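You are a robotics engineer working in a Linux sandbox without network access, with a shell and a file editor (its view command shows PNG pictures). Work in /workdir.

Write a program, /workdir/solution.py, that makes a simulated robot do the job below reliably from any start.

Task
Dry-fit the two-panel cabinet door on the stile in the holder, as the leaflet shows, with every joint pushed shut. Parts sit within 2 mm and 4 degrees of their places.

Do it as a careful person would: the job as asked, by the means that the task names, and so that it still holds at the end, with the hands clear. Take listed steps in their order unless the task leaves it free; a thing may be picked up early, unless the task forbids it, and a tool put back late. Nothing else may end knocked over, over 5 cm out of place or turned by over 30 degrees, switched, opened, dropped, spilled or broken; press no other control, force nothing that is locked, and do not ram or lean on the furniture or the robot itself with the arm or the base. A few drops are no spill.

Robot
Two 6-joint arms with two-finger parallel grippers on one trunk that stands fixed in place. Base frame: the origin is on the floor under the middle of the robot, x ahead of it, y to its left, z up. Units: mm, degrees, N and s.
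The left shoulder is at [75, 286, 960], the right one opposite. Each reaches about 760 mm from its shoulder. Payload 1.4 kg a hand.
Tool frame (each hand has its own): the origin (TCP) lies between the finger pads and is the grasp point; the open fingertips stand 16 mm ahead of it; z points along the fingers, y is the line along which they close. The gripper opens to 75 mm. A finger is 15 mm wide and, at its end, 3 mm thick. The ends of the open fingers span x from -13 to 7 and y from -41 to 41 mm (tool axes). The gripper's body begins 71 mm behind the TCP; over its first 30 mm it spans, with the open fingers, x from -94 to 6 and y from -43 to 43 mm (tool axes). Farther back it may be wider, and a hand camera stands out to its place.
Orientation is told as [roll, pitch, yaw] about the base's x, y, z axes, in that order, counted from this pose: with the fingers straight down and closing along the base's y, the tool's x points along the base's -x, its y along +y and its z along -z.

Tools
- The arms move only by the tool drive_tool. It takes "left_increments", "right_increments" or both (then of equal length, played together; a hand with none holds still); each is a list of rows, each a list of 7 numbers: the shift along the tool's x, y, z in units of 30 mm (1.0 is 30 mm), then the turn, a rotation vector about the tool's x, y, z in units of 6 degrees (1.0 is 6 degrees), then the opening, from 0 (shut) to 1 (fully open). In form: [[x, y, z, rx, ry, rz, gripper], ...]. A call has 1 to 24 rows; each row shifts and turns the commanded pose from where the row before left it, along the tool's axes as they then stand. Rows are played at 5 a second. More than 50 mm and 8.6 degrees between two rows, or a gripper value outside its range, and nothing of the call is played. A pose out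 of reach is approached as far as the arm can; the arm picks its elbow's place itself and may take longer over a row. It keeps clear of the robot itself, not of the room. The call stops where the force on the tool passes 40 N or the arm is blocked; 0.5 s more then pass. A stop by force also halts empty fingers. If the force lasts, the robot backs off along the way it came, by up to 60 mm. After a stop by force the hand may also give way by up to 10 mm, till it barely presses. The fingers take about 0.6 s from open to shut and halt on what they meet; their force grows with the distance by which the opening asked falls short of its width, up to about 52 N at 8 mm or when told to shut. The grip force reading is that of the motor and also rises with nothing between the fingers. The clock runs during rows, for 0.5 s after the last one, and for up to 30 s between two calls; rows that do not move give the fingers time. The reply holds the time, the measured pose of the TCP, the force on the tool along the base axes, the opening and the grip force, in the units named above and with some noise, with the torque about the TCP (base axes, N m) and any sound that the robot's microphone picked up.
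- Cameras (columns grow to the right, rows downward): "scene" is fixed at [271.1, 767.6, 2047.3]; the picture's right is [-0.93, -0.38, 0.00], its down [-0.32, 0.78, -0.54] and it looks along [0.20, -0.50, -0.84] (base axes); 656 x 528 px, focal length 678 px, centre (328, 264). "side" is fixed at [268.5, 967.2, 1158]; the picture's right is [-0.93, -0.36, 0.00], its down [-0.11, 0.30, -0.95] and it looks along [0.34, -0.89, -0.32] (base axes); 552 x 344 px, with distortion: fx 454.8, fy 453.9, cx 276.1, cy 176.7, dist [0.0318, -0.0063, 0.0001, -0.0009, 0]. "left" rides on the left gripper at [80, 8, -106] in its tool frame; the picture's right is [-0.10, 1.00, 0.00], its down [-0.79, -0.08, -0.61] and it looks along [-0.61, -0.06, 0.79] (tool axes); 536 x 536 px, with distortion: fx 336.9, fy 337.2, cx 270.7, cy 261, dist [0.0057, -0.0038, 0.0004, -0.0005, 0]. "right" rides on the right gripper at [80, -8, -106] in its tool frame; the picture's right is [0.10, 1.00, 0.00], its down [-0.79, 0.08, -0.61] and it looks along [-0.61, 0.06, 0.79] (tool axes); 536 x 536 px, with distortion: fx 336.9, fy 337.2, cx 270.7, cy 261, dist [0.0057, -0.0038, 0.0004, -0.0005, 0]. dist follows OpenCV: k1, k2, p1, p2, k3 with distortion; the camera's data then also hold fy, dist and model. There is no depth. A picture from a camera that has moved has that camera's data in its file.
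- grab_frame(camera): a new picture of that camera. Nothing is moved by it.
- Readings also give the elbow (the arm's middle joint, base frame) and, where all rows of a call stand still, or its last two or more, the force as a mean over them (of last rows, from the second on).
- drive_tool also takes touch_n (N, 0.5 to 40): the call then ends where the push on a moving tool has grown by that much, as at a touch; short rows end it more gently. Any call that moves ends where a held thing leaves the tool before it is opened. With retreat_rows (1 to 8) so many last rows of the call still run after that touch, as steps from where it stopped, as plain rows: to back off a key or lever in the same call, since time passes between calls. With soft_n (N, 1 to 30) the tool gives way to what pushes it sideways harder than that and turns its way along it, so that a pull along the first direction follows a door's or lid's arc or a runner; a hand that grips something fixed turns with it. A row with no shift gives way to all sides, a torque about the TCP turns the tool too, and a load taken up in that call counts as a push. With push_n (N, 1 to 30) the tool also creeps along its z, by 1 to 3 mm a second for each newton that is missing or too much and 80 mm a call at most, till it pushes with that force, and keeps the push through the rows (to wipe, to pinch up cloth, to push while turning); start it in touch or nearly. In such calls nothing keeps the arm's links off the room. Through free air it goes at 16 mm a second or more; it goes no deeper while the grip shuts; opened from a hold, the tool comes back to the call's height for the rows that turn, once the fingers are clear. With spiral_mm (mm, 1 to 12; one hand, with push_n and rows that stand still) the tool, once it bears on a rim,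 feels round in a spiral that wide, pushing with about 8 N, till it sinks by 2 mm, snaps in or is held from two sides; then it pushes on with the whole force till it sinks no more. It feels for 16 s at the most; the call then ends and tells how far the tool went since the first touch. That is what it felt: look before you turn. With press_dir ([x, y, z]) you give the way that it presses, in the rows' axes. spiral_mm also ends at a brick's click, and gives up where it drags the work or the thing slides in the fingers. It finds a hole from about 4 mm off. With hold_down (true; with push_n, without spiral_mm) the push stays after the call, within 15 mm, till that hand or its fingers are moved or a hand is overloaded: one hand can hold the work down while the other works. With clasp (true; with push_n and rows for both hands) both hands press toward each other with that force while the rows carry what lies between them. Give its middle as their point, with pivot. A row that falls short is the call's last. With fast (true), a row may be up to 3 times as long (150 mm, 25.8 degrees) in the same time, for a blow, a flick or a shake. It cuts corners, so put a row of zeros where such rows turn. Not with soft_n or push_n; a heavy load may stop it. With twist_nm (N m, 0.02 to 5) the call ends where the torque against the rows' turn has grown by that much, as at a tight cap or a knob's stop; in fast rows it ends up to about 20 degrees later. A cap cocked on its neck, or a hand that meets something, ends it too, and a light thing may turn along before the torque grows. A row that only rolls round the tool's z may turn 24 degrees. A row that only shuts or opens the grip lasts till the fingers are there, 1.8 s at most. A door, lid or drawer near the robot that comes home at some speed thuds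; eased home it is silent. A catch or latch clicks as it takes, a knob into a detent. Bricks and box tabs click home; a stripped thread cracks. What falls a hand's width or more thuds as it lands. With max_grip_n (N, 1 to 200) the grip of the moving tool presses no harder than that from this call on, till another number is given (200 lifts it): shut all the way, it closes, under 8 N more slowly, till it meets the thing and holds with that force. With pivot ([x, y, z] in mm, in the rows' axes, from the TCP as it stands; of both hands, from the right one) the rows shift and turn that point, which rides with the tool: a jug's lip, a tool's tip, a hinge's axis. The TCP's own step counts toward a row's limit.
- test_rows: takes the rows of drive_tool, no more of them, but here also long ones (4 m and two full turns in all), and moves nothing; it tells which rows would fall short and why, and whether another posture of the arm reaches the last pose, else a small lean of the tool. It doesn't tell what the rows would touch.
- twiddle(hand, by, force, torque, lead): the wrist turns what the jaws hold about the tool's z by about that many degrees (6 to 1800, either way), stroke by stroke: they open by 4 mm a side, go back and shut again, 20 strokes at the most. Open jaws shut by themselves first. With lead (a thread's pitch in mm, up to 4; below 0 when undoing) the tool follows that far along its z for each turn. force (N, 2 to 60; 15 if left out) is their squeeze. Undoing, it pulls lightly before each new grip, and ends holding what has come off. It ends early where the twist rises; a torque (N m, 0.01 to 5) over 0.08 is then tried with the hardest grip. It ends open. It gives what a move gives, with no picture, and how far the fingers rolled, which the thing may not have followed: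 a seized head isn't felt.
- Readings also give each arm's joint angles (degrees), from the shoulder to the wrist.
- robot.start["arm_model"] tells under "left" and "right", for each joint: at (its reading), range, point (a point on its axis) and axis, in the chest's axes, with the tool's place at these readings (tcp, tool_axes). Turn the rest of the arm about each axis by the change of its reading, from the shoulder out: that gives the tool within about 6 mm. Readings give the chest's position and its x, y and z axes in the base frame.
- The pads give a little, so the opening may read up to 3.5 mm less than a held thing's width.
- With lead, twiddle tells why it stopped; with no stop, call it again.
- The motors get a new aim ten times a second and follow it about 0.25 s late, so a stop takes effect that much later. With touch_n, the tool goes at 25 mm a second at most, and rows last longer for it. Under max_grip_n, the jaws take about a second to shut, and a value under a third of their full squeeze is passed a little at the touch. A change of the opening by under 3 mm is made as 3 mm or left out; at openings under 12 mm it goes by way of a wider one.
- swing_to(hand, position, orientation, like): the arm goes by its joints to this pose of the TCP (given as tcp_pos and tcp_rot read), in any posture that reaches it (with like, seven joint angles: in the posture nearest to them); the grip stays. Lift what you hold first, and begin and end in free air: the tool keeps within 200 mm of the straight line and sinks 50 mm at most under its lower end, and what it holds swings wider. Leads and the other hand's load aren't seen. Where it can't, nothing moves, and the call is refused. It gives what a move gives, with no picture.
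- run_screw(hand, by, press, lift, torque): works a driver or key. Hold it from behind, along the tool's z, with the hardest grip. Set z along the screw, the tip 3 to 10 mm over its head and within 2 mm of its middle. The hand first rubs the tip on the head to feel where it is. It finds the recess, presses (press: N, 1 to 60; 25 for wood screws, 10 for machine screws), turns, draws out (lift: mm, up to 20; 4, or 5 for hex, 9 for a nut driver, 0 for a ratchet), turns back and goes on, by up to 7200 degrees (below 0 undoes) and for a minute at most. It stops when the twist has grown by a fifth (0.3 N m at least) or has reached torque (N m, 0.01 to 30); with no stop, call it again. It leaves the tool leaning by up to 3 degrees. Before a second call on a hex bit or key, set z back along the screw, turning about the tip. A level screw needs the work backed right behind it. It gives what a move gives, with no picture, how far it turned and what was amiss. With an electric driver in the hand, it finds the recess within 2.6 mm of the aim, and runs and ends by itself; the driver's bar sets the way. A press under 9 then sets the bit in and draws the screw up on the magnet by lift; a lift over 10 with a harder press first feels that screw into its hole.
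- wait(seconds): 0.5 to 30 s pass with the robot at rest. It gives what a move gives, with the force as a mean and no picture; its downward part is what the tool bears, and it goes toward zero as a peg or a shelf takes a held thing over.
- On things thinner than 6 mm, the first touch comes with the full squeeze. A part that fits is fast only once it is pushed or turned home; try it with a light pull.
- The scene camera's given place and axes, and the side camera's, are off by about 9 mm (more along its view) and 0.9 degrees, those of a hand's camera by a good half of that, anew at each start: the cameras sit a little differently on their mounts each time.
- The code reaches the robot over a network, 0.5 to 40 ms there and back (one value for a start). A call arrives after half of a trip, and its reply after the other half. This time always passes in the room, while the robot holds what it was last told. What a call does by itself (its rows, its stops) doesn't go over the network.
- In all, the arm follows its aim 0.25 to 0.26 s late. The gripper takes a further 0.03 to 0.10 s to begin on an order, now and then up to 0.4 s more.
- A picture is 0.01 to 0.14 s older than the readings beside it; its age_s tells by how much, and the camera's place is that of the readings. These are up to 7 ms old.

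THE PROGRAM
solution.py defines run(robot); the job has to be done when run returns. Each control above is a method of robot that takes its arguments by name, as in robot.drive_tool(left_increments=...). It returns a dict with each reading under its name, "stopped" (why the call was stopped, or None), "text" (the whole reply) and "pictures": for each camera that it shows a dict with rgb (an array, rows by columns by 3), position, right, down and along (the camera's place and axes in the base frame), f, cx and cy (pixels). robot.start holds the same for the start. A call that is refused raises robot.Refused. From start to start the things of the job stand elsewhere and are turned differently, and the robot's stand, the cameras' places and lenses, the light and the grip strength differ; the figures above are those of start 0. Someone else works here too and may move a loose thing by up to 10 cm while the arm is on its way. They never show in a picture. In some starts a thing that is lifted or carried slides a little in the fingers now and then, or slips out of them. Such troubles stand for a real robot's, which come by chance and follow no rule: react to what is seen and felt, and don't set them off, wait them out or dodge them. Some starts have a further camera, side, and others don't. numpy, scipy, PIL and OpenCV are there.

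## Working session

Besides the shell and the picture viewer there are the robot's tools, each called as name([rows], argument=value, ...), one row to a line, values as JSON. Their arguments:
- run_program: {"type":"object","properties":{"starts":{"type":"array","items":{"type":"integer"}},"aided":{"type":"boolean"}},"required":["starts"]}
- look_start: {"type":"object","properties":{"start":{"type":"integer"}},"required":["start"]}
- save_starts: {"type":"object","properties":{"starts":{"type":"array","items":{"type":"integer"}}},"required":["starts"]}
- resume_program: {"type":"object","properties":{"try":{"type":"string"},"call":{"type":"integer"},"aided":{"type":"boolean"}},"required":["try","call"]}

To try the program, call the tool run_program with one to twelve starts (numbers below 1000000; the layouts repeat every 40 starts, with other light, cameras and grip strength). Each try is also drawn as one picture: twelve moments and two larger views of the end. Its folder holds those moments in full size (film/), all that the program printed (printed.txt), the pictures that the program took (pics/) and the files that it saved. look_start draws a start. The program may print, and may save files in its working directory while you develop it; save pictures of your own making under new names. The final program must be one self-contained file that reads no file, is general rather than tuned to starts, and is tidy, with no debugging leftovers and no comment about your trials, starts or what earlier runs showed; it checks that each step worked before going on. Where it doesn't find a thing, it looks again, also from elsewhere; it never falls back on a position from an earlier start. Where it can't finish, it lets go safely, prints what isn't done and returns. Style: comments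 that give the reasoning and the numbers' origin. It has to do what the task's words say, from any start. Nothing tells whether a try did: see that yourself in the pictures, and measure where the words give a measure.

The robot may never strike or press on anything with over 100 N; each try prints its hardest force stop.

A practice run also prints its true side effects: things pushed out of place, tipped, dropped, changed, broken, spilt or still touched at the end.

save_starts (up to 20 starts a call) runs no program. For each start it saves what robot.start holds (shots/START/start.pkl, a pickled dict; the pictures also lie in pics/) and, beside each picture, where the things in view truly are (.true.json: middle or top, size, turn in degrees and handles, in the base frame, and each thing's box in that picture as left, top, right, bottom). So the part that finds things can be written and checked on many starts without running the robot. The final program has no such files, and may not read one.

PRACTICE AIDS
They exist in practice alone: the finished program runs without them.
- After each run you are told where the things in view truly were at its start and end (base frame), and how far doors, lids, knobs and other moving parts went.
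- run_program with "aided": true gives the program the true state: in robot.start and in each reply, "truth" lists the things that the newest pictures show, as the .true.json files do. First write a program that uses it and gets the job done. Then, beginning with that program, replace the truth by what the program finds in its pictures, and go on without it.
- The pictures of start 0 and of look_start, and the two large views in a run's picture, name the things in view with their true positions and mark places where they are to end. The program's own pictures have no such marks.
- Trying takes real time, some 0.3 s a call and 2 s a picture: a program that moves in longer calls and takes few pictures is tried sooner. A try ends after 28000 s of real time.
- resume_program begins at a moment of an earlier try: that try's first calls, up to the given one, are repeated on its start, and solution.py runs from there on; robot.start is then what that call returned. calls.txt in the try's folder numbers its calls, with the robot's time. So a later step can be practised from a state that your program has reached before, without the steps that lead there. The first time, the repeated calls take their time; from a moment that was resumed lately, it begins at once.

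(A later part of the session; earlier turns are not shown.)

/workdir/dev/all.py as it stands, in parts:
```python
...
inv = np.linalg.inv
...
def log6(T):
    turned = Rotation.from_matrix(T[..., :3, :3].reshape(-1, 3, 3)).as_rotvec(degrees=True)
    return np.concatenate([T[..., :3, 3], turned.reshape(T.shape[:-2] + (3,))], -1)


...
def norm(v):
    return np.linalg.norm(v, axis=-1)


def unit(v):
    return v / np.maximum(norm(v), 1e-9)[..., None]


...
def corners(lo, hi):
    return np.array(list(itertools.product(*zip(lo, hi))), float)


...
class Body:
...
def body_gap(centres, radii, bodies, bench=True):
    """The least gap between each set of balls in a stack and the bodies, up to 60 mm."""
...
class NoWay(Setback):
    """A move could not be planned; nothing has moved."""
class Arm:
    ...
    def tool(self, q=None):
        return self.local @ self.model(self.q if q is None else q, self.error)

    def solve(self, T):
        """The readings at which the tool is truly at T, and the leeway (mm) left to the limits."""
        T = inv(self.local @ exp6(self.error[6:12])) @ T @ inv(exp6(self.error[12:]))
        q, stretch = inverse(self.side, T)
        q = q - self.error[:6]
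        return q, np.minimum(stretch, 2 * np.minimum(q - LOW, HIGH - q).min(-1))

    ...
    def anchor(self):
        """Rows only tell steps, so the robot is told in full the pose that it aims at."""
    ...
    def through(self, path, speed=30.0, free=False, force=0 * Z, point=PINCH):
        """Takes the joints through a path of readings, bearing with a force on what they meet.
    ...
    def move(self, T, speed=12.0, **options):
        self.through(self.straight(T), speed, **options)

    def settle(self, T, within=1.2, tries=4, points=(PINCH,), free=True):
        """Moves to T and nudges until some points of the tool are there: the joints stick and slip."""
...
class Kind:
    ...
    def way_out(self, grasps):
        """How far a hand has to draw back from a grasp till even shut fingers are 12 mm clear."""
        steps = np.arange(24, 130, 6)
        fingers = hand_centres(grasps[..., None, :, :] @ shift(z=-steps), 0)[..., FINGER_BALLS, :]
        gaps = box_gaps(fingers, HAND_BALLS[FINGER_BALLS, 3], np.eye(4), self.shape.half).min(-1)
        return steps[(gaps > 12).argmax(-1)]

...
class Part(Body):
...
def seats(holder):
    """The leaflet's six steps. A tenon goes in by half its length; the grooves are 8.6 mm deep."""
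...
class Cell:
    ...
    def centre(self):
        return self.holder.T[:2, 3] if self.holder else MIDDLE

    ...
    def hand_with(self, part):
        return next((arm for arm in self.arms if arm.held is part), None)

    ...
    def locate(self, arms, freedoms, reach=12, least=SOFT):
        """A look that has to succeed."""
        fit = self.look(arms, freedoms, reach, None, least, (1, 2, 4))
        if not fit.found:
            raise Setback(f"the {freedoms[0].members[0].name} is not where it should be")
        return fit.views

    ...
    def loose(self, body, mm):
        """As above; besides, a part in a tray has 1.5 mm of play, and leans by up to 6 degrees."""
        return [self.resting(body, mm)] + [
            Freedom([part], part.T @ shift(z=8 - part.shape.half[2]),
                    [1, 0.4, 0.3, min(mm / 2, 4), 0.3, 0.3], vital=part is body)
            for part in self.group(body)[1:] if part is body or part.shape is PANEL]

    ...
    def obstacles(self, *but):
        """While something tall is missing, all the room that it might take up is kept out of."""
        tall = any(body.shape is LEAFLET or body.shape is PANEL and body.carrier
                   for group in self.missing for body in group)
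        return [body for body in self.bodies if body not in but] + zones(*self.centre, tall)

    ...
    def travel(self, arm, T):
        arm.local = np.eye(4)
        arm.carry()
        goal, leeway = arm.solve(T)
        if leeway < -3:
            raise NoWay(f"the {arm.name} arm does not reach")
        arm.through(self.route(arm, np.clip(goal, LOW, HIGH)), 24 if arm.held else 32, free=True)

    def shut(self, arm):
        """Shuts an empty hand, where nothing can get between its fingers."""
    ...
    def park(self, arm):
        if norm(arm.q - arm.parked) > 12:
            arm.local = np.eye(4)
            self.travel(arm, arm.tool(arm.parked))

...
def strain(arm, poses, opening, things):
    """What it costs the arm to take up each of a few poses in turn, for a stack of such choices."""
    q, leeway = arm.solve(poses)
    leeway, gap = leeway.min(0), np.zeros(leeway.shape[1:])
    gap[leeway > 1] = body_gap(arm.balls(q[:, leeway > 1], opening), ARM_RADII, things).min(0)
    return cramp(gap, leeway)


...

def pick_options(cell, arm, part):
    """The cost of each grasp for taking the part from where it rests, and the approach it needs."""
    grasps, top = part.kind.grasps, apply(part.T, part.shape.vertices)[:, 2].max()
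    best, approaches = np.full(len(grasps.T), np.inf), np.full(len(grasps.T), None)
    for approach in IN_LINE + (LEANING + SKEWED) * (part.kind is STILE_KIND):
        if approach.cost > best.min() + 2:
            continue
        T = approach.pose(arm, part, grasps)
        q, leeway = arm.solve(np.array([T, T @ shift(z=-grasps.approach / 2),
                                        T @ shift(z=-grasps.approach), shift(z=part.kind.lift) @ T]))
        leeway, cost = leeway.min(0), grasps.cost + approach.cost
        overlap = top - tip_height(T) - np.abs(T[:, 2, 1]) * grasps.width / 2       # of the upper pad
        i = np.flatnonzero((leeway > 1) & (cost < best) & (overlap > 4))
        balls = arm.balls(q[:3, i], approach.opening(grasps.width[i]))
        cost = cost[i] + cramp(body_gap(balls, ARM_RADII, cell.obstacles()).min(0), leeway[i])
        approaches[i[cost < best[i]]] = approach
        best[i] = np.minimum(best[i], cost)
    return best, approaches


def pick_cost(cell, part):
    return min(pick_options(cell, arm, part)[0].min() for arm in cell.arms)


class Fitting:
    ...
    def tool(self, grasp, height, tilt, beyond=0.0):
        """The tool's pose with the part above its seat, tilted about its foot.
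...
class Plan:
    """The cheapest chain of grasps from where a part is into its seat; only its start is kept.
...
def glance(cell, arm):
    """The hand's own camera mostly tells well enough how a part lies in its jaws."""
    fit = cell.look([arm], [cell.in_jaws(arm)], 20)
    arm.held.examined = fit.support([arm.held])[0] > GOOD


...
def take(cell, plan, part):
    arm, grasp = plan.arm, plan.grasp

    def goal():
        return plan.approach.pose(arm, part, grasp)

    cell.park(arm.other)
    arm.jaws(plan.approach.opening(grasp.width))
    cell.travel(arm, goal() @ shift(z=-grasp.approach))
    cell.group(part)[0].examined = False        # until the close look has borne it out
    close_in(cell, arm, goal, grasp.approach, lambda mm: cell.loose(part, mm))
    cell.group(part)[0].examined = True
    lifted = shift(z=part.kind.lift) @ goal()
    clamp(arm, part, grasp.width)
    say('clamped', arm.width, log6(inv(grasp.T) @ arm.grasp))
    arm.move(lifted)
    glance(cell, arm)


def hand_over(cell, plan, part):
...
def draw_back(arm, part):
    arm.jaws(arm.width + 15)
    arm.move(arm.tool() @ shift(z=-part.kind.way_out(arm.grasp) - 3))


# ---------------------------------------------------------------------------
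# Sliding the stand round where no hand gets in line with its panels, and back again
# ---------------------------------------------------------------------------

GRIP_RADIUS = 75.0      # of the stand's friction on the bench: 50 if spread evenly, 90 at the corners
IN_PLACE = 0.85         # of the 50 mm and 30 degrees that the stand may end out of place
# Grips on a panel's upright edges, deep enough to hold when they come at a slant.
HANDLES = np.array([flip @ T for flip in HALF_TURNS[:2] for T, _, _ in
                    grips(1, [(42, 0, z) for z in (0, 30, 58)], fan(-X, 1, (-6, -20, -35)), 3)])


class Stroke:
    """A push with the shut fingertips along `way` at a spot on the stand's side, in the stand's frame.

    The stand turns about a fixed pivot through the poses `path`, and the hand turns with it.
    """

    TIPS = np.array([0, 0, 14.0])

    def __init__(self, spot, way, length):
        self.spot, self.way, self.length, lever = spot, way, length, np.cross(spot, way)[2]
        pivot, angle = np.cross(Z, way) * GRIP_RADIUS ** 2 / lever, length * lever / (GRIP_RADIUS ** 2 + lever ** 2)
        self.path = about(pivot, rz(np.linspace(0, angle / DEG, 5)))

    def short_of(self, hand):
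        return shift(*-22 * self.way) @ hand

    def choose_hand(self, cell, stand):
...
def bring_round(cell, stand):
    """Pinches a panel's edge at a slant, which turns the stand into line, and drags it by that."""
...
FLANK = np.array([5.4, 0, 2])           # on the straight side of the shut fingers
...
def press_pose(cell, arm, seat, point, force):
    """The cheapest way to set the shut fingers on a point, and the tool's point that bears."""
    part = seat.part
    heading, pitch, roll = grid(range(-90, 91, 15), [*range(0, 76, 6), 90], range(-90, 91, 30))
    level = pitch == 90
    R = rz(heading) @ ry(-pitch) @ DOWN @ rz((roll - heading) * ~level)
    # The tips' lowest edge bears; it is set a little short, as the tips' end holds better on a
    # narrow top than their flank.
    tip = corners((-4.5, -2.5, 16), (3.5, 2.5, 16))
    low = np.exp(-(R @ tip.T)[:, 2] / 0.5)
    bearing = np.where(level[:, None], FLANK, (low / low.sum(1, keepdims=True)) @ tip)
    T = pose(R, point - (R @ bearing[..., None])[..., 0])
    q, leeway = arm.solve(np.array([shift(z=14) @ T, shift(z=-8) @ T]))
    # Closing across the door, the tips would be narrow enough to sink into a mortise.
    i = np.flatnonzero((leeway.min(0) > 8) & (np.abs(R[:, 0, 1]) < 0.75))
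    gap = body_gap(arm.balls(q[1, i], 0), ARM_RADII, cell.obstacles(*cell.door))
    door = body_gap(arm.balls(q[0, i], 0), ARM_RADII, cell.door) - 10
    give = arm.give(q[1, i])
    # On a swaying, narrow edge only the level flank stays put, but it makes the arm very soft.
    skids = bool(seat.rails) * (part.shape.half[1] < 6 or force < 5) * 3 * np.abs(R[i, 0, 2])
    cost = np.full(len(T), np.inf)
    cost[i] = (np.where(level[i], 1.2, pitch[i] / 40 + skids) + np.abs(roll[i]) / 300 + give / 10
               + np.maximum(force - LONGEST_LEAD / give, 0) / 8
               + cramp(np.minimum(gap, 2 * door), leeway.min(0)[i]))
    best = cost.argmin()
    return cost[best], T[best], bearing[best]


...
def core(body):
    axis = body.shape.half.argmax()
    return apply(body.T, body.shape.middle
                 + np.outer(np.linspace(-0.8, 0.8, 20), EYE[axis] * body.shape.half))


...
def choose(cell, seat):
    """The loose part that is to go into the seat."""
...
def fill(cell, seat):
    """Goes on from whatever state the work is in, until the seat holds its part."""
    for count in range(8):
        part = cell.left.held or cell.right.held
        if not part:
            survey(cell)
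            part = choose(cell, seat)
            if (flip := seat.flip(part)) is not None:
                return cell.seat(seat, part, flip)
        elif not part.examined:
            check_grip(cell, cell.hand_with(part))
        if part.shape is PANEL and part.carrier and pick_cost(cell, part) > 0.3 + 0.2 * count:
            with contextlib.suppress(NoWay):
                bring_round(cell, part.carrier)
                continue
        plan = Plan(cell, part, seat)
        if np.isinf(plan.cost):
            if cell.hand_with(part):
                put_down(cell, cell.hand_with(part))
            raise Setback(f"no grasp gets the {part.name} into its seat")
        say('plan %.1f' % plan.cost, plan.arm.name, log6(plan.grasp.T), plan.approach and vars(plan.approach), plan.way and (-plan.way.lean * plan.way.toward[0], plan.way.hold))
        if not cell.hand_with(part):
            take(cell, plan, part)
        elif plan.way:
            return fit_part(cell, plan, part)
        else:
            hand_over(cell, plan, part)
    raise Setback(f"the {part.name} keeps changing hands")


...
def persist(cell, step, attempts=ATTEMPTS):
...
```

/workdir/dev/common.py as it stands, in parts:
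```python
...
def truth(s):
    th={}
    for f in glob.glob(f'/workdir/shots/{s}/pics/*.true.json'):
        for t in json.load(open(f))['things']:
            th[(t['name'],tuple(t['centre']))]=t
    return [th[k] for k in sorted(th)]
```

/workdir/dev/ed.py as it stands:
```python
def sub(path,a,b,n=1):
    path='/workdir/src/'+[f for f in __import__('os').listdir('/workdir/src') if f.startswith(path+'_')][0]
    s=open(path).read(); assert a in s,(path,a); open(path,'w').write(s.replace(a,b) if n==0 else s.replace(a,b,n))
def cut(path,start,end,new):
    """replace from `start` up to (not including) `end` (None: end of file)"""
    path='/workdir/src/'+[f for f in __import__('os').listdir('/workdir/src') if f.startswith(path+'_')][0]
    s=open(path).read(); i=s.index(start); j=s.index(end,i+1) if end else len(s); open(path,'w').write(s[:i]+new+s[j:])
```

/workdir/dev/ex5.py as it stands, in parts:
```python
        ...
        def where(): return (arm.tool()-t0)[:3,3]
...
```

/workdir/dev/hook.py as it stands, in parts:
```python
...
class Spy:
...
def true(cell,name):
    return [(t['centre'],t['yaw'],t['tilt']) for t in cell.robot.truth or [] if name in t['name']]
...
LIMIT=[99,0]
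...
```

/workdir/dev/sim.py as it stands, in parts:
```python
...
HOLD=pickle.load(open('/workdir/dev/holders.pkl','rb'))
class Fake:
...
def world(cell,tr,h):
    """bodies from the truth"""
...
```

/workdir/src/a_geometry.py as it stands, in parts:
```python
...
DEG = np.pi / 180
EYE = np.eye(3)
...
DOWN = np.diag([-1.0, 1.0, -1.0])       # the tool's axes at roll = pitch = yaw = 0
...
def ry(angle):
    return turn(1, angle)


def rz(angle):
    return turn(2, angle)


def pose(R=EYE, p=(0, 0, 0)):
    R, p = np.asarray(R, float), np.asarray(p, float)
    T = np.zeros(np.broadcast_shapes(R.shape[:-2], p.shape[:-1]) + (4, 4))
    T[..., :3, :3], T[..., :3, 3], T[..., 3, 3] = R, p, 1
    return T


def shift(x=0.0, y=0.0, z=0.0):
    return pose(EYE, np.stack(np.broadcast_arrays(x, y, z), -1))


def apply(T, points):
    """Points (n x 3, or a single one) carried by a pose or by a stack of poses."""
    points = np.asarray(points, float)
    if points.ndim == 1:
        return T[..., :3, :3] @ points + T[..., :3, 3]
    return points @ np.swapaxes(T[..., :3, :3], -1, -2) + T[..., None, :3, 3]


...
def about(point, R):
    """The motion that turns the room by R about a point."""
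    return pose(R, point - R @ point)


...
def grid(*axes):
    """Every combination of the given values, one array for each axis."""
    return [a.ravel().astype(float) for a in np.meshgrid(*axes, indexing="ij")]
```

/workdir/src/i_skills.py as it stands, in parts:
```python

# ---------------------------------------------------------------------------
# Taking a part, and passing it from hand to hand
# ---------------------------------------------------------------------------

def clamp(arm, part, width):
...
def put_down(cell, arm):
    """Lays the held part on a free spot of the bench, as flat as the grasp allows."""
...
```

```bash
cd /workdir && sed -n 1,99p src/a_geometry.py | grep -A7 "^def shift\|^def about\|^def grid\|^def turn" | head -50 && PYTHONPATH=dev python3 - <<'E'
from ed import *
sub('h','''def pick_options(cell, arm, part):''','''def pick_options(cell, arm, part, skewed=True):''')
sub('h','''(LEANING + SKEWED) * (part.kind is STILE_KIND):''','''(LEANING + SKEWED) * (skewed and part.kind is STILE_KIND):''')
sub('h','''def pick_cost(cell, part):
    return min(pick_options(cell, arm, part)[0].min() for arm in cell.arms)''','''def pick_cost(cell, part, skewed=True):
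    return min(pick_options(cell, arm, part, skewed)[0].min() for arm in cell.arms)''')
sub('i','''    arm.move(arm.tool() @ shift(z=-part.kind.way_out(arm.grasp) - 3))
''','''    arm.move(arm.tool() @ shift(z=-part.kind.way_out(arm.grasp) - 3))


def trailings(cell, part):
    """Ways to drag a part by a spot near its end: their cost, the spot's track and the part's new pose.

    It trails like a cart whose axle is a quarter of its length from the other end.
    """
    start, others, half = part.T, cell.obstacles(part), part.shape.half.max()
    top = apply(start, part.shape.vertices)[:, 2].max()
    for end, angle, length in itertools.product((-1, 1), range(-120, 121, 20), (40, 80, 130)):
        lever, way = end * start[:3, part.shape.half.argmax()] * (1, 1, 0), np.linspace(0, length, 6)
        spot, steps = np.append((start[:3, 3] + 0.75 * half * lever)[:2], top), np.outer(way, rz(angle) @ lever)
        left = 2 * np.arctan(np.tan(angle * DEG / 2) * np.exp(-way / (1.25 * half))) / DEG
        places = pose(EYE, steps) @ about(spot, rz(angle - left)) @ start
        room = body_gap(apply(places, part.kind.balls), part.kind.radii, others, bench=False)
        if room.min() >= min(room[0] - 3, 6) and places[-1, 0, 3] > cell.centre[0] - 190:
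            part.T = places[-1]
            cost = min(pick_cost(cell, part, False), part.T[0, 3] / 100) + length / 150
            part.T = start
            yield cost, spot + steps, places[-1]


def draw_near(cell, part):
    """Drags a part that no hand can grip, with the shut fingertips bearing on its top."""
    heading, pitch, roll = grid(range(-60, 61, 15), range(0, 71, 10), range(-90, 91, 45))
    R = rz(heading) @ ry(-pitch) @ DOWN @ rz(roll)
    for cost, track, place in sorted(trailings(cell, part), key=lambda option: option[0]):
        hands = pose(R, track[:, None] - bearing_point(R)[:, None, :, None].T.T[..., 0].swapaxes(0, 1))
''')
E
echo
```

```text
def turn(axis, angle):
    """Rotation by an angle, or by an array of angles, about base axis 0, 1 or 2."""
    angle = np.asarray(angle, float) * DEG
    i, j = (axis + 1) % 3, (axis + 2) % 3
    R = np.zeros(angle.shape + (3, 3))
    R[..., axis, axis] = 1
    R[..., i, i] = R[..., j, j] = np.cos(angle)
    R[..., j, i] = np.sin(angle)
--
def shift(x=0.0, y=0.0, z=0.0):
    return pose(EYE, np.stack(np.broadcast_arrays(x, y, z), -1))


def apply(T, points):
    """Points (n x 3, or a single one) carried by a pose or by a stack of poses."""
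    points = np.asarray(points, float)
    if points.ndim == 1:
--
def about(point, R):
    """The motion that turns the room by R about a point."""
    return pose(R, point - R @ point)


def norm(v):
    return np.linalg.norm(v, axis=-1)

--
def grid(*axes):
    """Every combination of the given values, one array for each axis."""
    return [a.ravel().astype(float) for a in np.meshgrid(*axes, indexing="ij")]
```

```bash
cd /workdir && PYTHONPATH=dev python3 - <<'E'
from ed import *
cut('i','def draw_near','''

# ---------------------------------------------------------------------------
# Sliding the stand''','''def lowest_tip(R):
    """The point of the shut fingertips that bears when the hand is so turned.

    It is set a little short, as the tips' end holds better on a narrow top than their flank.
    """
    tip = corners((-4.5, -2.5, 16), (3.5, 2.5, 16))
    low = np.exp(-(R @ tip.T)[..., 2, :] / 0.5)
    return (low / low.sum(-1, keepdims=True)) @ tip


def draw_near(cell, part):
    """Drags a part that no hand can grip, with the shut fingertips bearing on its top."""
    heading, pitch, roll = grid(range(-60, 61, 15), range(0, 71, 10), range(-90, 91, 45))
    R, things = rz(heading) @ ry(-pitch) @ DOWN @ rz(roll), cell.obstacles(part)
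    for _, track, place in sorted(trailings(cell, part), key=lambda option: option[0]):
        hands = pose(R, track[:, None] - (R @ lowest_tip(R)[..., None])[..., 0])
        poses = np.array([*shift(z=35) @ hands[::5], *shift(z=-10) @ hands[[0, 2, 5]]])
        costs = [strain(arm, poses, 0, things) + pitch / 70 + np.abs(roll) / 300 for arm in cell.arms]
        if np.min(costs) < 1.8:
            break
    else:
        raise NoWay(f"no hand reaches the {part.name}")
    arm, hand = np.unravel_index(np.argmin(costs), np.shape(costs))
    arm, hands, start = cell.arms[arm], hands[:, hand], part.T
    say('draw near', arm.name, track[0], track[-1], pitch[hand], log6(place))
    cell.park(arm.other)
    cell.shut(arm)
    cell.travel(arm, shift(z=35) @ hands[0])
    part.examined = False
    cell.locate([arm], cell.loose(part, 8), 30, 0.38)
    hands = part.T @ inv(start) @ hands
    arm.settle(shift(z=4) @ hands[0])
    # The tips hold better than the bench does, so the harder they bear the surer they drag.
    arm.move(hands[0], speed=3, force=-4 * Z, point=16 * Z)
    arm.through(list(arm.solve(hands[1:])[0]), 6, force=2 * unit(track[-1] - track[0]) - 4 * Z, point=16 * Z)
    part.T = place
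    arm.move(shift(z=35) @ hands[-1])
''')
cut('j','''    # The tips' lowest edge bears; it is set''','''    T = pose(R, point -''','''    bearing = np.where(level[:, None], FLANK, lowest_tip(R))
''')
sub('l','''        plan = Plan(cell, part, seat)
        if np.isinf(plan.cost):
            if cell.hand_with(part):
                put_down(cell, cell.hand_with(part))
            raise Setback''','''        plan = Plan(cell, part, seat)
        if np.isinf(plan.cost):
            if cell.hand_with(part):
                put_down(cell, cell.hand_with(part))
            elif not part.carrier and np.isinf(pick_cost(cell, part)):
                draw_near(cell, part)
                continue
            raise Setback''')
E
sed -n '/^def lowest_tip/,/^# Sliding/p' src/i_skills.py | tail -8
cd dev && cat > t34.py <<'E'
from sim import *
import core as C
class Stop(Exception): pass
def say(*a):
    print(*a); raise Stop
C.say=say
for n in map(int,sys.argv[1:]):
    cell=Cell(Fake(n)); h=HOLD[n][1]; h=np.round((h[:2]-[-3,-10])/50)*50+[-3,-10]; W=world(cell,truth(n),h); t0=time.time()
    for a in cell.arms: a.q=a.parked
    cell.missing=[]; cell.seats=seats(cell.holder); s=cell.seats[0]; p=choose(cell,s)
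    for o in sorted(trailings(cell,p),key=lambda o:o[0])[:6]: print('  %.1f'%o[0],o[1][0],o[1][-1],o[2][:3,3],o[2][:3,0])
    print(n,time.time()-t0)
    try: draw_near(cell,p)
    except (Stop,NoWay) as e: print(repr(e))
E
python3 t34.py 14 25 28 34 6
```

```text
    arm.move(hands[0], speed=3, force=-4 * Z, point=16 * Z)
    arm.through(list(arm.solve(hands[1:])[0]), 6, force=2 * unit(track[-1] - track[0]) - 4 * Z, point=16 * Z)
    part.T = place
    arm.move(shift(z=35) @ hands[-1])


# ---------------------------------------------------------------------------
# Sliding the stand round where no hand gets in line with its panels, and back again
  8.1 [ 771.1 -330.4  785. ] [ 732.4 -340.8  785. ] [ 786.1 -216.9  762.5] [0.4 0.9 0. ]
  8.1 [ 771.1 -330.4  785. ] [ 738.3 -353.3  785. ] [ 786.9 -227.4  762.5] [0.4 0.9 0. ]
  8.1 [ 771.1 -330.4  785. ] [ 731.2 -326.9  785. ] [ 787.9 -204.4  762.5] [0.4 0.9 0. ]
  8.2 [840.9 -69.6 785. ] [802.3 -80.  785. ] [ 788.6 -214.3  762.5] [0.1 1.  0. ]
  8.2 [840.9 -69.6 785. ] [801.1 -66.1 785. ] [ 789.6 -200.6  762.5] [0.1 1.  0. ]
  8.2 [ 771.1 -330.4  785. ] [ 693.8 -351.1  785. ] [ 763.2 -235.3  762.5] [0.5 0.9 0. ]
14 0.3432190418243408
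draw near right [ 771.1 -330.4  785. ] [ 732.4 -340.8  785. ] 60.0 [ 786.1 -216.9  762.5    0.     0.    66.6]
Stop()
  6.9 [684.1 310.8 760. ] [660.  342.8 760. ] [667.3 208.  750. ] [ 0.1 -1.   0. ]
  7.0 [684.1 310.8 760. ] [672.4 349.1 760. ] [672.9 214.1 750. ] [ 0. -1.  0.]
  7.0 [669.9  41.2 760. ] [667.8   1.2 760. ] [674.9 136.1 750. ] [-0.1 -1.   0. ]
  7.1 [684.1 310.8 760. ] [686.2 350.8 760. ] [679.1 215.9 750. ] [-0.1 -1.   0. ]
  7.1 [669.9  41.2 760. ] [681.6   2.9 760. ] [681.1 137.9 750. ] [ 0. -1.  0.]
  7.1 [684.1 310.8 760. ] [699.7 347.6 760. ] [685.1 213.4 750. ] [-0.1 -1.   0. ]
25 0.27466583251953125
draw near left [684.1 310.8 760. ] [660.  342.8 760. ] 40.0 [667.3 208.  750.   70.7 -67.  -67. ]
Stop()
  6.8 [701.9  10.4 760. ] [663.3   0.  760. ] [ 649.6 -134.3  750. ] [0.1 1.  0. ]
  6.8 [701.9  10.4 760. ] [662.1  13.9 760. ] [ 650.6 -120.6  750. ] [0.1 1.  0. ]
  6.8 [701.9  10.4 760. ] [665.7  27.3 760. ] [ 653.5 -107.1  750. ] [0.1 1.  0. ]
  6.8 [ 632.1 -250.4  760. ] [ 621.7 -289.   760. ] [ 656.6 -158.6  750. ] [0.3 1.  0. ]
  6.8 [701.9  10.4 760. ] [673.7  38.7 760. ] [658.2 -95.4 750. ] [0.1 1.  0. ]
  6.9 [701.9  10.4 760. ] [685.   46.7 760. ] [664.2 -86.7 750. ] [0.2 1.  0. ]
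28 0.2876412868499756
draw near right [701.9  10.4 760. ] [663.3   0.  760. ] 50.0 [ 649.6 -134.3  750.   -71.9  -65.    65. ]
Stop()
  6.5 [642.8 148.5 760. ] [619.8 181.3 760. ] [622.4  46.3 750. ] [ 0. -1.  0.]
  6.5 [ 619.2 -120.5  760. ] [ 615.7 -160.3  760. ] [627.5 -25.8 750. ] [-0.1 -1.   0. ]
  6.5 [642.8 148.5 760. ] [632.4 187.1 760. ] [628.2  52.2 750. ] [-0. -1.  0.]
  6.6 [ 619.2 -120.5  760. ] [ 629.6 -159.1  760. ] [633.8 -24.2 750. ] [-0. -1.  0.]
  6.6 [642.8 148.5 760. ] [646.3 188.3 760. ] [634.5  53.8 750. ] [-0.1 -1.   0. ]
  6.7 [ 619.2 -120.5  760. ] [ 642.2 -153.3  760. ] [639.6 -18.3 750. ] [ 0. -1.  0.]
34 0.2733950614929199
draw near left [642.8 148.5 760. ] [619.8 181.3 760. ] 40.0 [622.4  46.3 750.   69.8 -68.5 -68.5]
Stop()
  7.4 [723.7 298.9 785. ] [711.4 337.  785. ] [714.2 202.  762.5] [-0.  1.  0.]
  7.4 [714.3  29.1 785. ] [712.9 -10.9 785. ] [717.6 124.  762.5] [0. 1. 0.]
  7.5 [723.7 298.9 785. ] [725.1 338.9 785. ] [720.4 204.  762.5] [0. 1. 0.]
  7.5 [714.3  29.1 785. ] [726.6  -9.  785. ] [723.8 126.  762.5] [-0.  1.  0.]
  7.5 [723.7 298.9 785. ] [738.7 336.  785. ] [726.4 201.6 762.5] [0.1 1.  0. ]
  7.6 [714.3  29.1 785. ] [738.9  -2.4 785. ] [729.2 132.2 762.5] [-0.1  1.   0. ]
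6 0.2256152629852295
draw near left [723.7 298.9 785. ] [711.4 337.  785. ] 50.0 [714.2 202.  762.5   0.    0.   91.2]
Stop()
```

```bash
cd /workdir/dev && cat > t35.py <<'E'
from sim import *
cell=Cell(Fake(25)); cell.missing=[]; cell.holder=Body('holder',HOLDER,pose(rz(-90),(700,0,774.5)))
for flat in (1,0):
  for skew in (False,True):
    out=[]
    for yaw in (90,75,60,45,30,0):
        for r in range(860,560,-10):
            p=Part('stile',STILE_KIND,pose(rz(yaw)@rx(90*flat),(r,300,750 if flat else 762.5))); cell.bodies=[p]
            c=pick_options(cell,cell.left,p,skew)[0].min()
            if c<2.5: break
        out.append((yaw,r))
    print(flat,skew,out)
E
python3 t35.py
```

```text
1 False [(90, 580), (75, 610), (60, 660), (45, 720), (30, 760), (0, 790)]
1 True [(90, 640), (75, 670), (60, 720), (45, 760), (30, 790), (0, 790)]
0 False [(90, 580), (75, 600), (60, 660), (45, 720), (30, 760), (0, 790)]
0 True [(90, 710), (75, 730), (60, 770), (45, 810), (30, 820), (0, 800)]
```

```bash
cd /workdir && PYTHONPATH=dev python3 - <<'E'
from ed import *
cut('i','def trailings','def lowest_tip','''def trailings(cell, part):
    """Ways to drag a part by a spot near its end: their cost, the spot's track and the part's new pose.

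    It trails like a cart whose axle is a quarter of its length from the other end. It is the
    easier to grip the more it points at a shoulder, as the hand can then come at it aslant.
    """
    start, half, long = part.T, part.shape.half.max(), part.shape.half.argmax()
    top = apply(start, part.shape.vertices)[:, 2].max()
    for end, angle, length in itertools.product((-1, 1), range(-120, 121, 20), (40, 70, 100, 140, 190)):
        lever, way = end * start[:3, long] * (1, 1, 0), np.linspace(0, length, 6)
        spot, steps = np.append((start[:3, 3] + 0.75 * half * lever)[:2], top), np.outer(way, rz(angle) @ lever)
        left = 2 * np.arctan(np.tan(angle * DEG / 2) * np.exp(-way / (1.25 * half))) / DEG
        places = pose(EYE, steps) @ about(spot, rz(angle - left)) @ start
        # It may brush the holder, which is screwed down.
        room = np.minimum(*(body_gap(apply(places, part.kind.balls), part.kind.radii, things, bench=False) + more
                            for things, more in ((cell.obstacles(part, cell.holder), 0), ([cell.holder], 14))))
        if room.min() >= min(room[0] - 3, 6) and places[-1, 0, 3] > cell.centre[0] - 190:
            part.T = places[-1]
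            line = apply(part.T, np.outer(np.linspace(-half, half, 5), EYE[long]))
            far = norm(np.abs(line[:, :2]) - (60, 300)).min()
            cost = min(pick_cost(cell, part, False), 3) + max(far - 560, 0) / 50 + length / 200
            part.T = start
            yield cost, spot + steps, places[-1]


''')
E
cd dev; python3 t34.py 14 25 28 34 6
```

```text
  4.3 [ 771.1 -330.4  785. ] [ 656.4 -410.7  785. ] [ 729.7 -297.3  762.5] [0.5 0.8 0. ]
  4.7 [ 771.1 -330.4  785. ] [ 703.4 -348.5  785. ] [ 769.2 -230.6  762.5] [0.5 0.9 0. ]
  4.7 [ 771.1 -330.4  785. ] [ 689.1 -387.8  785. ] [ 754.  -269.4  762.5] [0.5 0.9 0. ]
  5.0 [ 771.1 -330.4  785. ] [ 713.7 -370.6  785. ] [ 771.1 -248.3  762.5] [0.4 0.9 0. ]
  5.1 [ 771.1 -330.4  785. ] [ 731.2 -326.9  785. ] [ 787.9 -204.4  762.5] [0.4 0.9 0. ]
  5.2 [ 771.1 -330.4  785. ] [ 734.8 -313.5  785. ] [ 792.1 -191.3  762.5] [0.4 0.9 0. ]
14 0.5351195335388184
draw near right [ 771.1 -330.4  785. ] [ 656.4 -410.7  785. ] 60.0 [ 729.7 -297.3  762.5    0.     0.    57.1]
Stop()
  3.8 [684.1 310.8 760. ] [650.5 332.6 760. ] [663.2 198.2 750. ] [ 0.1 -1.   0. ]
  4.0 [669.9  41.2 760. ] [794.7 104.7 760. ] [724.8 220.2 750. ] [ 0.5 -0.9  0. ]
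  4.0 [669.9  41.2 760. ] [839.2 127.4 760. ] [746.  225.1 750. ] [ 0.7 -0.7  0. ]
  4.0 [684.1 310.8 760. ] [660.  342.8 760. ] [667.3 208.  750. ] [ 0.1 -1.   0. ]
  4.1 [669.9  41.2 760. ] [759.   86.6 760. ] [710.6 212.6 750. ] [ 0.4 -0.9  0. ]
  4.1 [669.9  41.2 760. ] [769.2  53.4 760. ] [718.1 178.3 750. ] [ 0.4 -0.9  0. ]
25 0.4704780578613281
draw near left [684.1 310.8 760. ] [650.5 332.6 760. ] 40.0 [663.2 198.2 750.   71.8 -65.3 -65.3]
Stop()
  1.2 [701.9  10.4 760. ] [751.4 -39.1 760. ] [ 680.9 -154.2  750. ] [0.5 0.9 0. ]
  1.3 [701.9  10.4 760. ] [765.4 -19.2 760. ] [ 692.3 -132.7  750. ] [0.5 0.8 0. ]
  1.3 [701.9  10.4 760. ] [772.7 -60.3 760. ] [ 687.7 -165.2  750. ] [0.6 0.8 0. ]
  1.3 [701.9  10.4 760. ] [730.2 -17.9 760. ] [ 674.9 -141.   750. ] [0.4 0.9 0. ]
  1.4 [701.9  10.4 760. ] [738.2  -6.5 760. ] [ 680.9 -128.7  750. ] [0.4 0.9 0. ]
  1.4 [ 632.1 -250.4  760. ] [ 609.1 -283.2  760. ] [ 651.3 -154.9  750. ] [0.3 0.9 0. ]
28 0.5016355514526367
draw near right [701.9  10.4 760. ] [751.4 -39.1 760. ] 60.0 [ 680.9 -154.2  750.   -81.4  -45.6   45.6]
Stop()
  3.2 [642.8 148.5 760. ] [610.  171.4 760. ] [618.   36.7 750. ] [ 0.1 -1.   0. ]
  3.2 [ 619.2 -120.5  760. ] [ 615.7 -160.3  760. ] [627.5 -25.8 750. ] [-0.1 -1.   0. ]
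  3.3 [642.8 148.5 760. ] [619.8 181.3 760. ] [622.4  46.3 750. ] [ 0. -1.  0.]
  3.4 [642.8 148.5 760. ] [679.  165.4 760. ] [647.7  34.1 750. ] [-0.2 -1.   0. ]
  3.5 [642.8 148.5 760. ] [624.6 216.1 760. ] [625.3  81.1 750. ] [ 0. -1.  0.]
  3.5 [ 619.2 -120.5  760. ] [682.7 -90.9 760. ] [655.8  41.4 750. ] [ 0.2 -1.   0. ]
34 0.43648529052734375
draw near left [642.8 148.5 760. ] [610.  171.4 760. ] 40.0 [618.   36.7 750.   70.9 -66.8 -66.8]
Stop()
  4.8 [714.3  29.1 785. ] [837.9  94.8 785. ] [766.  209.1 762.5] [-0.5  0.8  0. ]
  4.8 [714.3  29.1 785. ] [882.  118.3 785. ] [787.1 214.3 762.5] [-0.7  0.7  0. ]
  4.8 [723.7 298.9 785. ] [699.1 330.4 785. ] [708.8 195.8 762.5] [-0.1  1.   0. ]
  4.9 [714.3  29.1 785. ] [802.6  76.  785. ] [752.  201.2 762.5] [-0.4  0.9  0. ]
  4.9 [714.3  29.1 785. ] [813.3  43.  785. ] [760.1 167.1 762.5] [-0.4  0.9  0. ]
  4.9 [714.3  29.1 785. ] [783.6  38.8 785. ] [747.  168.8 762.5] [-0.3  1.   0. ]
6 0.388103723526001
draw near left [723.7 298.9 785. ] [699.1 330.4 785. ] 50.0 [708.8 195.8 762.5   0.    0.   94.1]
Stop()
```

```bash
cd /workdir && PYTHONPATH=dev python3 - <<'E'
from ed import *
sub('h','''def pick_options(cell, arm, part, skewed=True):''','''def pick_options(cell, arm, part):''')
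sub('h','''(skewed and part.kind is STILE_KIND):''','''(part.kind is STILE_KIND):''')
sub('h','''def pick_cost(cell, part, skewed=True):
    return min(pick_options(cell, arm, part, skewed)[0].min() for arm in cell.arms)''','''def pick_cost(cell, part):
    return min(pick_options(cell, arm, part)[0].min() for arm in cell.arms)''')
sub('i','min(pick_cost(cell, part, False), 3)','min(pick_cost(cell, part), 5)')
E
cd dev; python3 t34.py 14 25 34 6
```

```text
  2.4 [ 771.1 -330.4  785. ] [ 656.4 -410.7  785. ] [ 729.7 -297.3  762.5] [0.5 0.8 0. ]
  4.0 [ 771.1 -330.4  785. ] [ 662.1 -486.   785. ] [ 722.  -365.   762.5] [0.4 0.9 0. ]
  4.2 [ 771.1 -330.4  785. ] [ 689.1 -387.8  785. ] [ 754.  -269.4  762.5] [0.5 0.9 0. ]
  4.6 [ 771.1 -330.4  785. ] [ 690.8 -445.1  785. ] [ 746.1 -321.9  762.5] [0.4 0.9 0. ]
  5.5 [ 771.1 -330.4  785. ] [ 713.7 -412.3  785. ] [ 764.5 -287.2  762.5] [0.4 0.9 0. ]
  6.1 [ 771.1 -330.4  785. ] [ 730.9 -387.7  785. ] [ 777.7 -261.1  762.5] [0.3 0.9 0. ]
14 6.174225807189941
draw near right [ 771.1 -330.4  785. ] [ 656.4 -410.7  785. ] 60.0 [ 729.7 -297.3  762.5    0.     0.    57.1]
Stop()
  2.6 [669.9  41.2 760. ] [794.7 104.7 760. ] [724.8 220.2 750. ] [ 0.5 -0.9  0. ]
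  3.1 [669.9  41.2 760. ] [808.9  58.2 760. ] [737.8 173.  750. ] [ 0.5 -0.9  0. ]
  3.3 [669.9  41.2 760. ] [769.2  53.4 760. ] [718.1 178.3 750. ] [ 0.4 -0.9  0. ]
  3.5 [684.1 310.8 760. ] [650.5 332.6 760. ] [663.2 198.2 750. ] [ 0.1 -1.   0. ]
  3.8 [669.9  41.2 760. ] [759.   86.6 760. ] [710.6 212.6 750. ] [ 0.4 -0.9  0. ]
  3.9 [669.9  41.2 760. ] [767.4  18.7 760. ] [720.2 145.2 750. ] [ 0.3 -0.9  0. ]
25 5.397629499435425
draw near left [684.1 310.8 760. ] [650.5 332.6 760. ] 40.0 [663.2 198.2 750.   71.8 -65.3 -65.3]
Stop()
  1.7 [ 619.2 -120.5  760. ] [ 718.9 -111.8  760. ] [672.2  14.9 750. ] [ 0.3 -0.9  0. ]
  1.8 [ 619.2 -120.5  760. ] [ 689.  -114.4  760. ] [659.2  17.3 750. ] [ 0.2 -1.   0. ]
  2.2 [ 619.2 -120.5  760. ] [ 686.8 -138.6  760. ] [659.2  -6.5 750. ] [ 0.2 -1.   0. ]
  2.2 [ 619.2 -120.5  760. ] [ 659.1 -117.   760. ] [647.   17.5 750. ] [ 0.1 -1.   0. ]
  2.5 [ 619.2 -120.5  760. ] [709.9 -78.2 760. ] [665.9  49.4 750. ] [ 0.3 -0.9  0. ]
  2.5 [ 619.2 -120.5  760. ] [ 657.9 -130.8  760. ] [646.5   3.7 750. ] [ 0.1 -1.   0. ]
34 6.401527643203735
draw near right [ 619.2 -120.5  760. ] [ 718.9 -111.8  760. ] 40.0 [672.2  14.9 750.   77.7 -54.2 -54.2]
Stop()
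  3.3 [714.3  29.1 785. ] [882.  118.3 785. ] [787.1 214.3 762.5] [-0.7  0.7  0. ]
  3.6 [714.3  29.1 785. ] [837.9  94.8 785. ] [766.  209.1 762.5] [-0.5  0.8  0. ]
  3.8 [723.7 298.9 785. ] [665.  479.6 785. ] [686.9 346.4 762.5] [-0.2  1.   0. ]
  3.9 [723.7 298.9 785. ] [680.4 432.1 785. ] [697.3 298.1 762.5] [-0.1  1.   0. ]
  4.1 [714.3  29.1 785. ] [802.6  76.  785. ] [752.  201.2 762.5] [-0.4  0.9  0. ]
  4.1 [723.7 298.9 785. ] [692.8 394.  785. ] [704.8 259.6 762.5] [-0.1  1.   0. ]
6 5.9048919677734375
draw near left [723.7 298.9 785. ] [665.  479.6 785. ] 50.0 [686.9 346.4 762.5   0.    0.   99.3]
Stop()
```

```bash
cd /workdir && PYTHONPATH=dev python3 - <<'E'
from ed import *
sub('l','''        plan = Plan(cell, part, seat)
        if np.isinf(plan.cost):
            if cell.hand_with(part):
                put_down(cell, cell.hand_with(part))
            elif not part.carrier and np.isinf(pick_cost(cell, part)):
                draw_near(cell, part)
                continue
            raise Setback''','''        plan = Plan(cell, part, seat)
        if np.isinf(plan.cost):
            if cell.hand_with(part):
                put_down(cell, cell.hand_with(part))
            raise Setback''')
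sub('l','''        if part.shape is PANEL and part.carrier and pick_cost(cell, part) > 0.3 + 0.2 * count:
            with contextlib.suppress(NoWay):
                bring_round(cell, part.carrier)
                continue
''','''        awkward = 0 if cell.hand_with(part) else pick_cost(cell, part)
        with contextlib.suppress(NoWay):
            if part.shape is PANEL and part.carrier and awkward > 0.3 + 0.2 * count:
                bring_round(cell, part.carrier)
                continue
            if not part.carrier and awkward > max(5 - cell.setbacks, 2) + count:
                draw_near(cell, part)
                continue
''')
sub('i','''    arm.move(lifted)
    glance(cell, arm)
''','''    arm.move(lifted)
    glance(cell, arm)
    say('lifted', part.examined, part.T[:3, 3], part.T[:3, 0], part.T[:3, 2], [t for t in true(cell, part.name) if norm(t[0] - part.T[:3, 3]) < 60])
''')
E
cat >> dev/hook.py <<'E'
def first(robot,n=1):
    import traceback
    core.print=lambda *a: say('PRINT',*a)
    robot=Spy(robot); cell=Cell(robot)
    try:
        for arm in cell.arms: arm.anchor()
        persist(cell,functools.partial(take_stock,cell),4)
        for seat in cell.seats[:n]: persist(cell,functools.partial(complete,cell,seat))
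    except Exception: say(traceback.format_exc()[-1500:]); print('EXC')
    print('calls',N[1])
E
cat > solution.py <<'E'
import os; os.environ['OMP_NUM_THREADS']='1'
import sys; sys.path.insert(0,'/workdir/dev')
import hook
hook.LIMIT[0]=4
def run(robot): hook.first(robot)
E
```

```text
(no output)
```

run_program(starts=[54,65,68,74], aided=true)

```text
start 54: the program ran to its end; ended at 269 s after 100 calls; force stops 0; side effects: none; picture: runs/045_start54/film.png
truly, at the start (base frame, mm): door stile middle [539.0, 69.0, 750.0], turned -88.0 degrees; narrow rail middle [472.0, 319.0, 750.0], turned -71.0 degrees; wide rail middle [522.0, 420.0, 750.0], turned -94.0 degrees; narrow rail middle [628.0, 565.0, 750.0], turned -115.0 degrees; beech tenon middle [455.0, -188.0, 765.0], turned -106.0 degrees; beech tenon middle [438.0, -252.0, 765.0], turned -106.0 degrees; beech tenon middle [504.0, -202.0, 765.0], turned -106.0 degrees; beech tenon middle [486.0, -265.0, 765.0], turned -106.0 degrees; beech tenon middle [552.0, -215.0, 765.0], turned -106.0 degrees; beech tenon middle [534.0, -279.0, 765.0], turned -106.0 degrees; door panel middle [625.0, -224.0, 818.0], turned -82.0 degrees; door panel middle [680.0, -216.0, 818.0], turned -82.0 degrees; door stile middle [806.0, -200.0, 762.0], turned 75.0 degrees; tenon block middle [495.0, -234.0, 749.0], turned -106.0 degrees
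truly, at the end (base frame, mm): door stile middle [539.0, 69.0, 750.0], turned -88.0 degrees; narrow rail middle [472.0, 319.0, 750.0], turned -71.0 degrees; wide rail middle [522.0, 420.0, 750.0], turned -94.0 degrees; narrow rail middle [628.0, 565.0, 750.0], turned -115.0 degrees; beech tenon middle [455.0, -188.0, 765.0], turned -106.0 degrees; beech tenon middle [438.0, -252.0, 765.0], turned -106.0 degrees; beech tenon middle [504.0, -202.0, 765.0], turned -106.0 degrees; beech tenon middle [486.0, -265.0, 765.0], turned -106.0 degrees; beech tenon middle [552.0, -215.0, 765.0], turned -106.0 degrees; beech tenon middle [534.0, -279.0, 765.0], turned -106.0 degrees; door panel middle [625.0, -224.0, 818.0], turned -82.0 degrees; door panel middle [680.0, -216.0, 818.0], turned -82.0 degrees; door stile middle [796.0, -209.0, 750.0], turned 80.0 degrees
EXC
calls 100

start 65: the program ran to its end; ended at 404 s after 198 calls; force stops 0; side effects: none; picture: runs/045_start65/film.png
truly, at the start (base frame, mm): door stile middle [419.0, 37.0, 750.0], turned -89.0 degrees; narrow rail middle [505.0, 281.0, 750.0], turned -77.0 degrees; wide rail middle [545.0, 384.0, 750.0], turned -96.0 degrees; narrow rail middle [538.0, 508.0, 750.0], turned -84.0 degrees; beech tenon middle [456.0, -244.0, 765.0], turned -97.0 degrees; beech tenon middle [448.0, -309.0, 765.0], turned -97.0 degrees; beech tenon middle [506.0, -250.0, 765.0], turned -97.0 degrees; beech tenon middle [498.0, -316.0, 765.0], turned -97.0 degrees; beech tenon middle [556.0, -256.0, 765.0], turned -97.0 degrees; beech tenon middle [547.0, -322.0, 765.0], turned -97.0 degrees; door panel middle [646.0, -312.0, 818.0], turned -63.0 degrees; door panel middle [696.0, -286.0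, 818.0], turned -63.0 degrees; door stile middle [677.0, 176.0, 750.0], turned -93.0 degrees; tenon block middle [502.0, -283.0, 749.0], turned -97.0 degrees
truly, at the end (base frame, mm): door stile middle [419.0, 37.0, 750.0], turned -89.0 degrees; narrow rail middle [505.0, 281.0, 750.0], turned -77.0 degrees; wide rail middle [544.0, 384.0, 750.0], turned -96.0 degrees; narrow rail middle [538.0, 508.0, 750.0], turned -84.0 degrees; beech tenon middle [456.0, -244.0, 765.0], turned -97.0 degrees; beech tenon middle [448.0, -309.0, 765.0], turned -97.0 degrees; beech tenon middle [506.0, -250.0, 765.0], turned -97.0 degrees; beech tenon middle [498.0, -316.0, 765.0], turned -97.0 degrees; beech tenon middle [556.0, -256.0, 765.0], turned -97.0 degrees; beech tenon middle [547.0, -322.0, 765.0], turned -97.0 degrees; door panel middle [646.0, -312.0, 818.0], turned -63.0 degrees; door panel middle [696.0, -286.0, 818.0], turned -63.0 degrees; door stile middle [597.0, 40.0, 774.0], turned -90.0 degrees; tenon block middle [502.0, -283.0, 749.0], turned -97.0 degrees; panel stand middle [674.0, -298.0, 753.0], turned -63.0 degrees
calls 198

start 68: the program ran to its end; ended at 265 s after 133 calls; force stops 0; side effects: none; picture: runs/045_start68/film.png
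truly, at the start (base frame, mm): door stile middle [443.0, -57.0, 750.0], turned -90.0 degrees; narrow rail middle [420.0, 193.0, 750.0], turned -89.0 degrees; wide rail middle [472.0, 267.0, 750.0], turned -93.0 degrees; narrow rail middle [411.0, 392.0, 750.0], turned -111.0 degrees; beech tenon middle [365.0, -351.0, 765.0], turned -120.0 degrees; beech tenon middle [331.0, -408.0, 765.0], turned -120.0 degrees; beech tenon middle [408.0, -376.0, 765.0], turned -120.0 degrees; beech tenon middle [375.0, -433.0, 765.0], turned -120.0 degrees; beech tenon middle [451.0, -401.0, 765.0], turned -120.0 degrees; beech tenon middle [418.0, -458.0, 765.0], turned -120.0 degrees; door panel middle [630.0, -397.0, 818.0], turned -125.0 degrees; door panel middle [676.0, -429.0, 818.0], turned -125.0 degrees; door stile middle [667.0, -120.0, 750.0], turned 75.0 degrees; tenon block middle [391.0, -405.0, 749.0], turned -120.0 degrees
truly, at the end (base frame, mm): door stile middle [443.0, -57.0, 750.0], turned -90.0 degrees; narrow rail middle [420.0, 193.0, 750.0], turned -89.0 degrees; wide rail middle [472.0, 267.0, 750.0], turned -93.0 degrees; narrow rail middle [411.0, 392.0, 750.0], turned -111.0 degrees; beech tenon middle [365.0, -351.0, 765.0], turned -120.0 degrees; beech tenon middle [331.0, -408.0, 765.0], turned -120.0 degrees; beech tenon middle [408.0, -376.0, 765.0], turned -120.0 degrees; beech tenon middle [375.0, -433.0, 765.0], turned -120.0 degrees; beech tenon middle [451.0, -401.0, 765.0], turned -120.0 degrees; beech tenon middle [418.0, -458.0, 765.0], turned -120.0 degrees; door panel middle [630.0, -397.0, 818.0], turned -125.0 degrees; door panel middle [676.0, -429.0, 818.0], turned -125.0 degrees; door stile middle [547.0, -60.0, 774.0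], turned 90.0 degrees; leaflet middle [858.0, 295.0, 873.0], turned -90.0 degrees; tenon block middle [391.0, -405.0, 749.0], turned -120.0 degrees
calls 133

start 74: the program ran to its end; ended at 329 s after 139 calls; force stops 0; side effects: dr stile0 is still touched; picture: runs/045_start74/film.png
truly, at the start (base frame, mm): door stile middle [438.0, 46.0, 750.0], turned -89.0 degrees; narrow rail middle [484.0, 294.0, 750.0], turned -86.0 degrees; wide rail middle [429.0, 378.0, 750.0], turned -98.0 degrees; narrow rail middle [546.0, 493.0, 750.0], turned -83.0 degrees; beech tenon middle [363.0, -279.0, 765.0], turned -69.0 degrees; beech tenon middle [387.0, -340.0, 765.0], turned -69.0 degrees; beech tenon middle [409.0, -261.0, 765.0], turned -69.0 degrees; beech tenon middle [433.0, -322.0, 765.0], turned -69.0 degrees; beech tenon middle [456.0, -243.0, 765.0], turned -69.0 degrees; beech tenon middle [480.0, -304.0, 765.0], turned -69.0 degrees; door panel middle [581.0, -335.0, 818.0], turned -58.0 degrees; door panel middle [628.0, -305.0, 818.0], turned -58.0 degrees; door stile middle [631.0, 14.0, 750.0], turned -95.0 degrees; tenon block middle [421.0, -292.0, 749.0], turned -69.0 degrees; panel stand middle [607.0, -319.0, 753.0], turned -58.0 degrees
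truly, at the end (base frame, mm): door stile middle [438.0, 46.0, 750.0], turned -89.0 degrees; narrow rail middle [484.0, 294.0, 750.0], turned -86.0 degrees; wide rail middle [429.0, 378.0, 750.0], turned -98.0 degrees; narrow rail middle [546.0, 493.0, 750.0], turned -83.0 degrees; beech tenon middle [363.0, -279.0, 765.0], turned -69.0 degrees; beech tenon middle [387.0, -340.0, 765.0], turned -69.0 degrees; beech tenon middle [409.0, -261.0, 765.0], turned -69.0 degrees; beech tenon middle [433.0, -322.0, 765.0], turned -69.0 degrees; beech tenon middle [456.0, -243.0, 765.0], turned -69.0 degrees; beech tenon middle [480.0, -304.0, 765.0], turned -69.0 degrees; door panel middle [581.0, -335.0, 818.0], turned -58.0 degrees; door panel middle [628.0, -305.0, 818.0], turned -58.0 degrees; door stile middle [410.0, -70.0, 890.0], turned -55.0 degrees; tenon block middle [421.0, -292.0, 749.0], turned -69.0 degrees; panel stand middle [607.0, -319.0, 753.0], turned -58.0 degrees
EXC
calls 139
```

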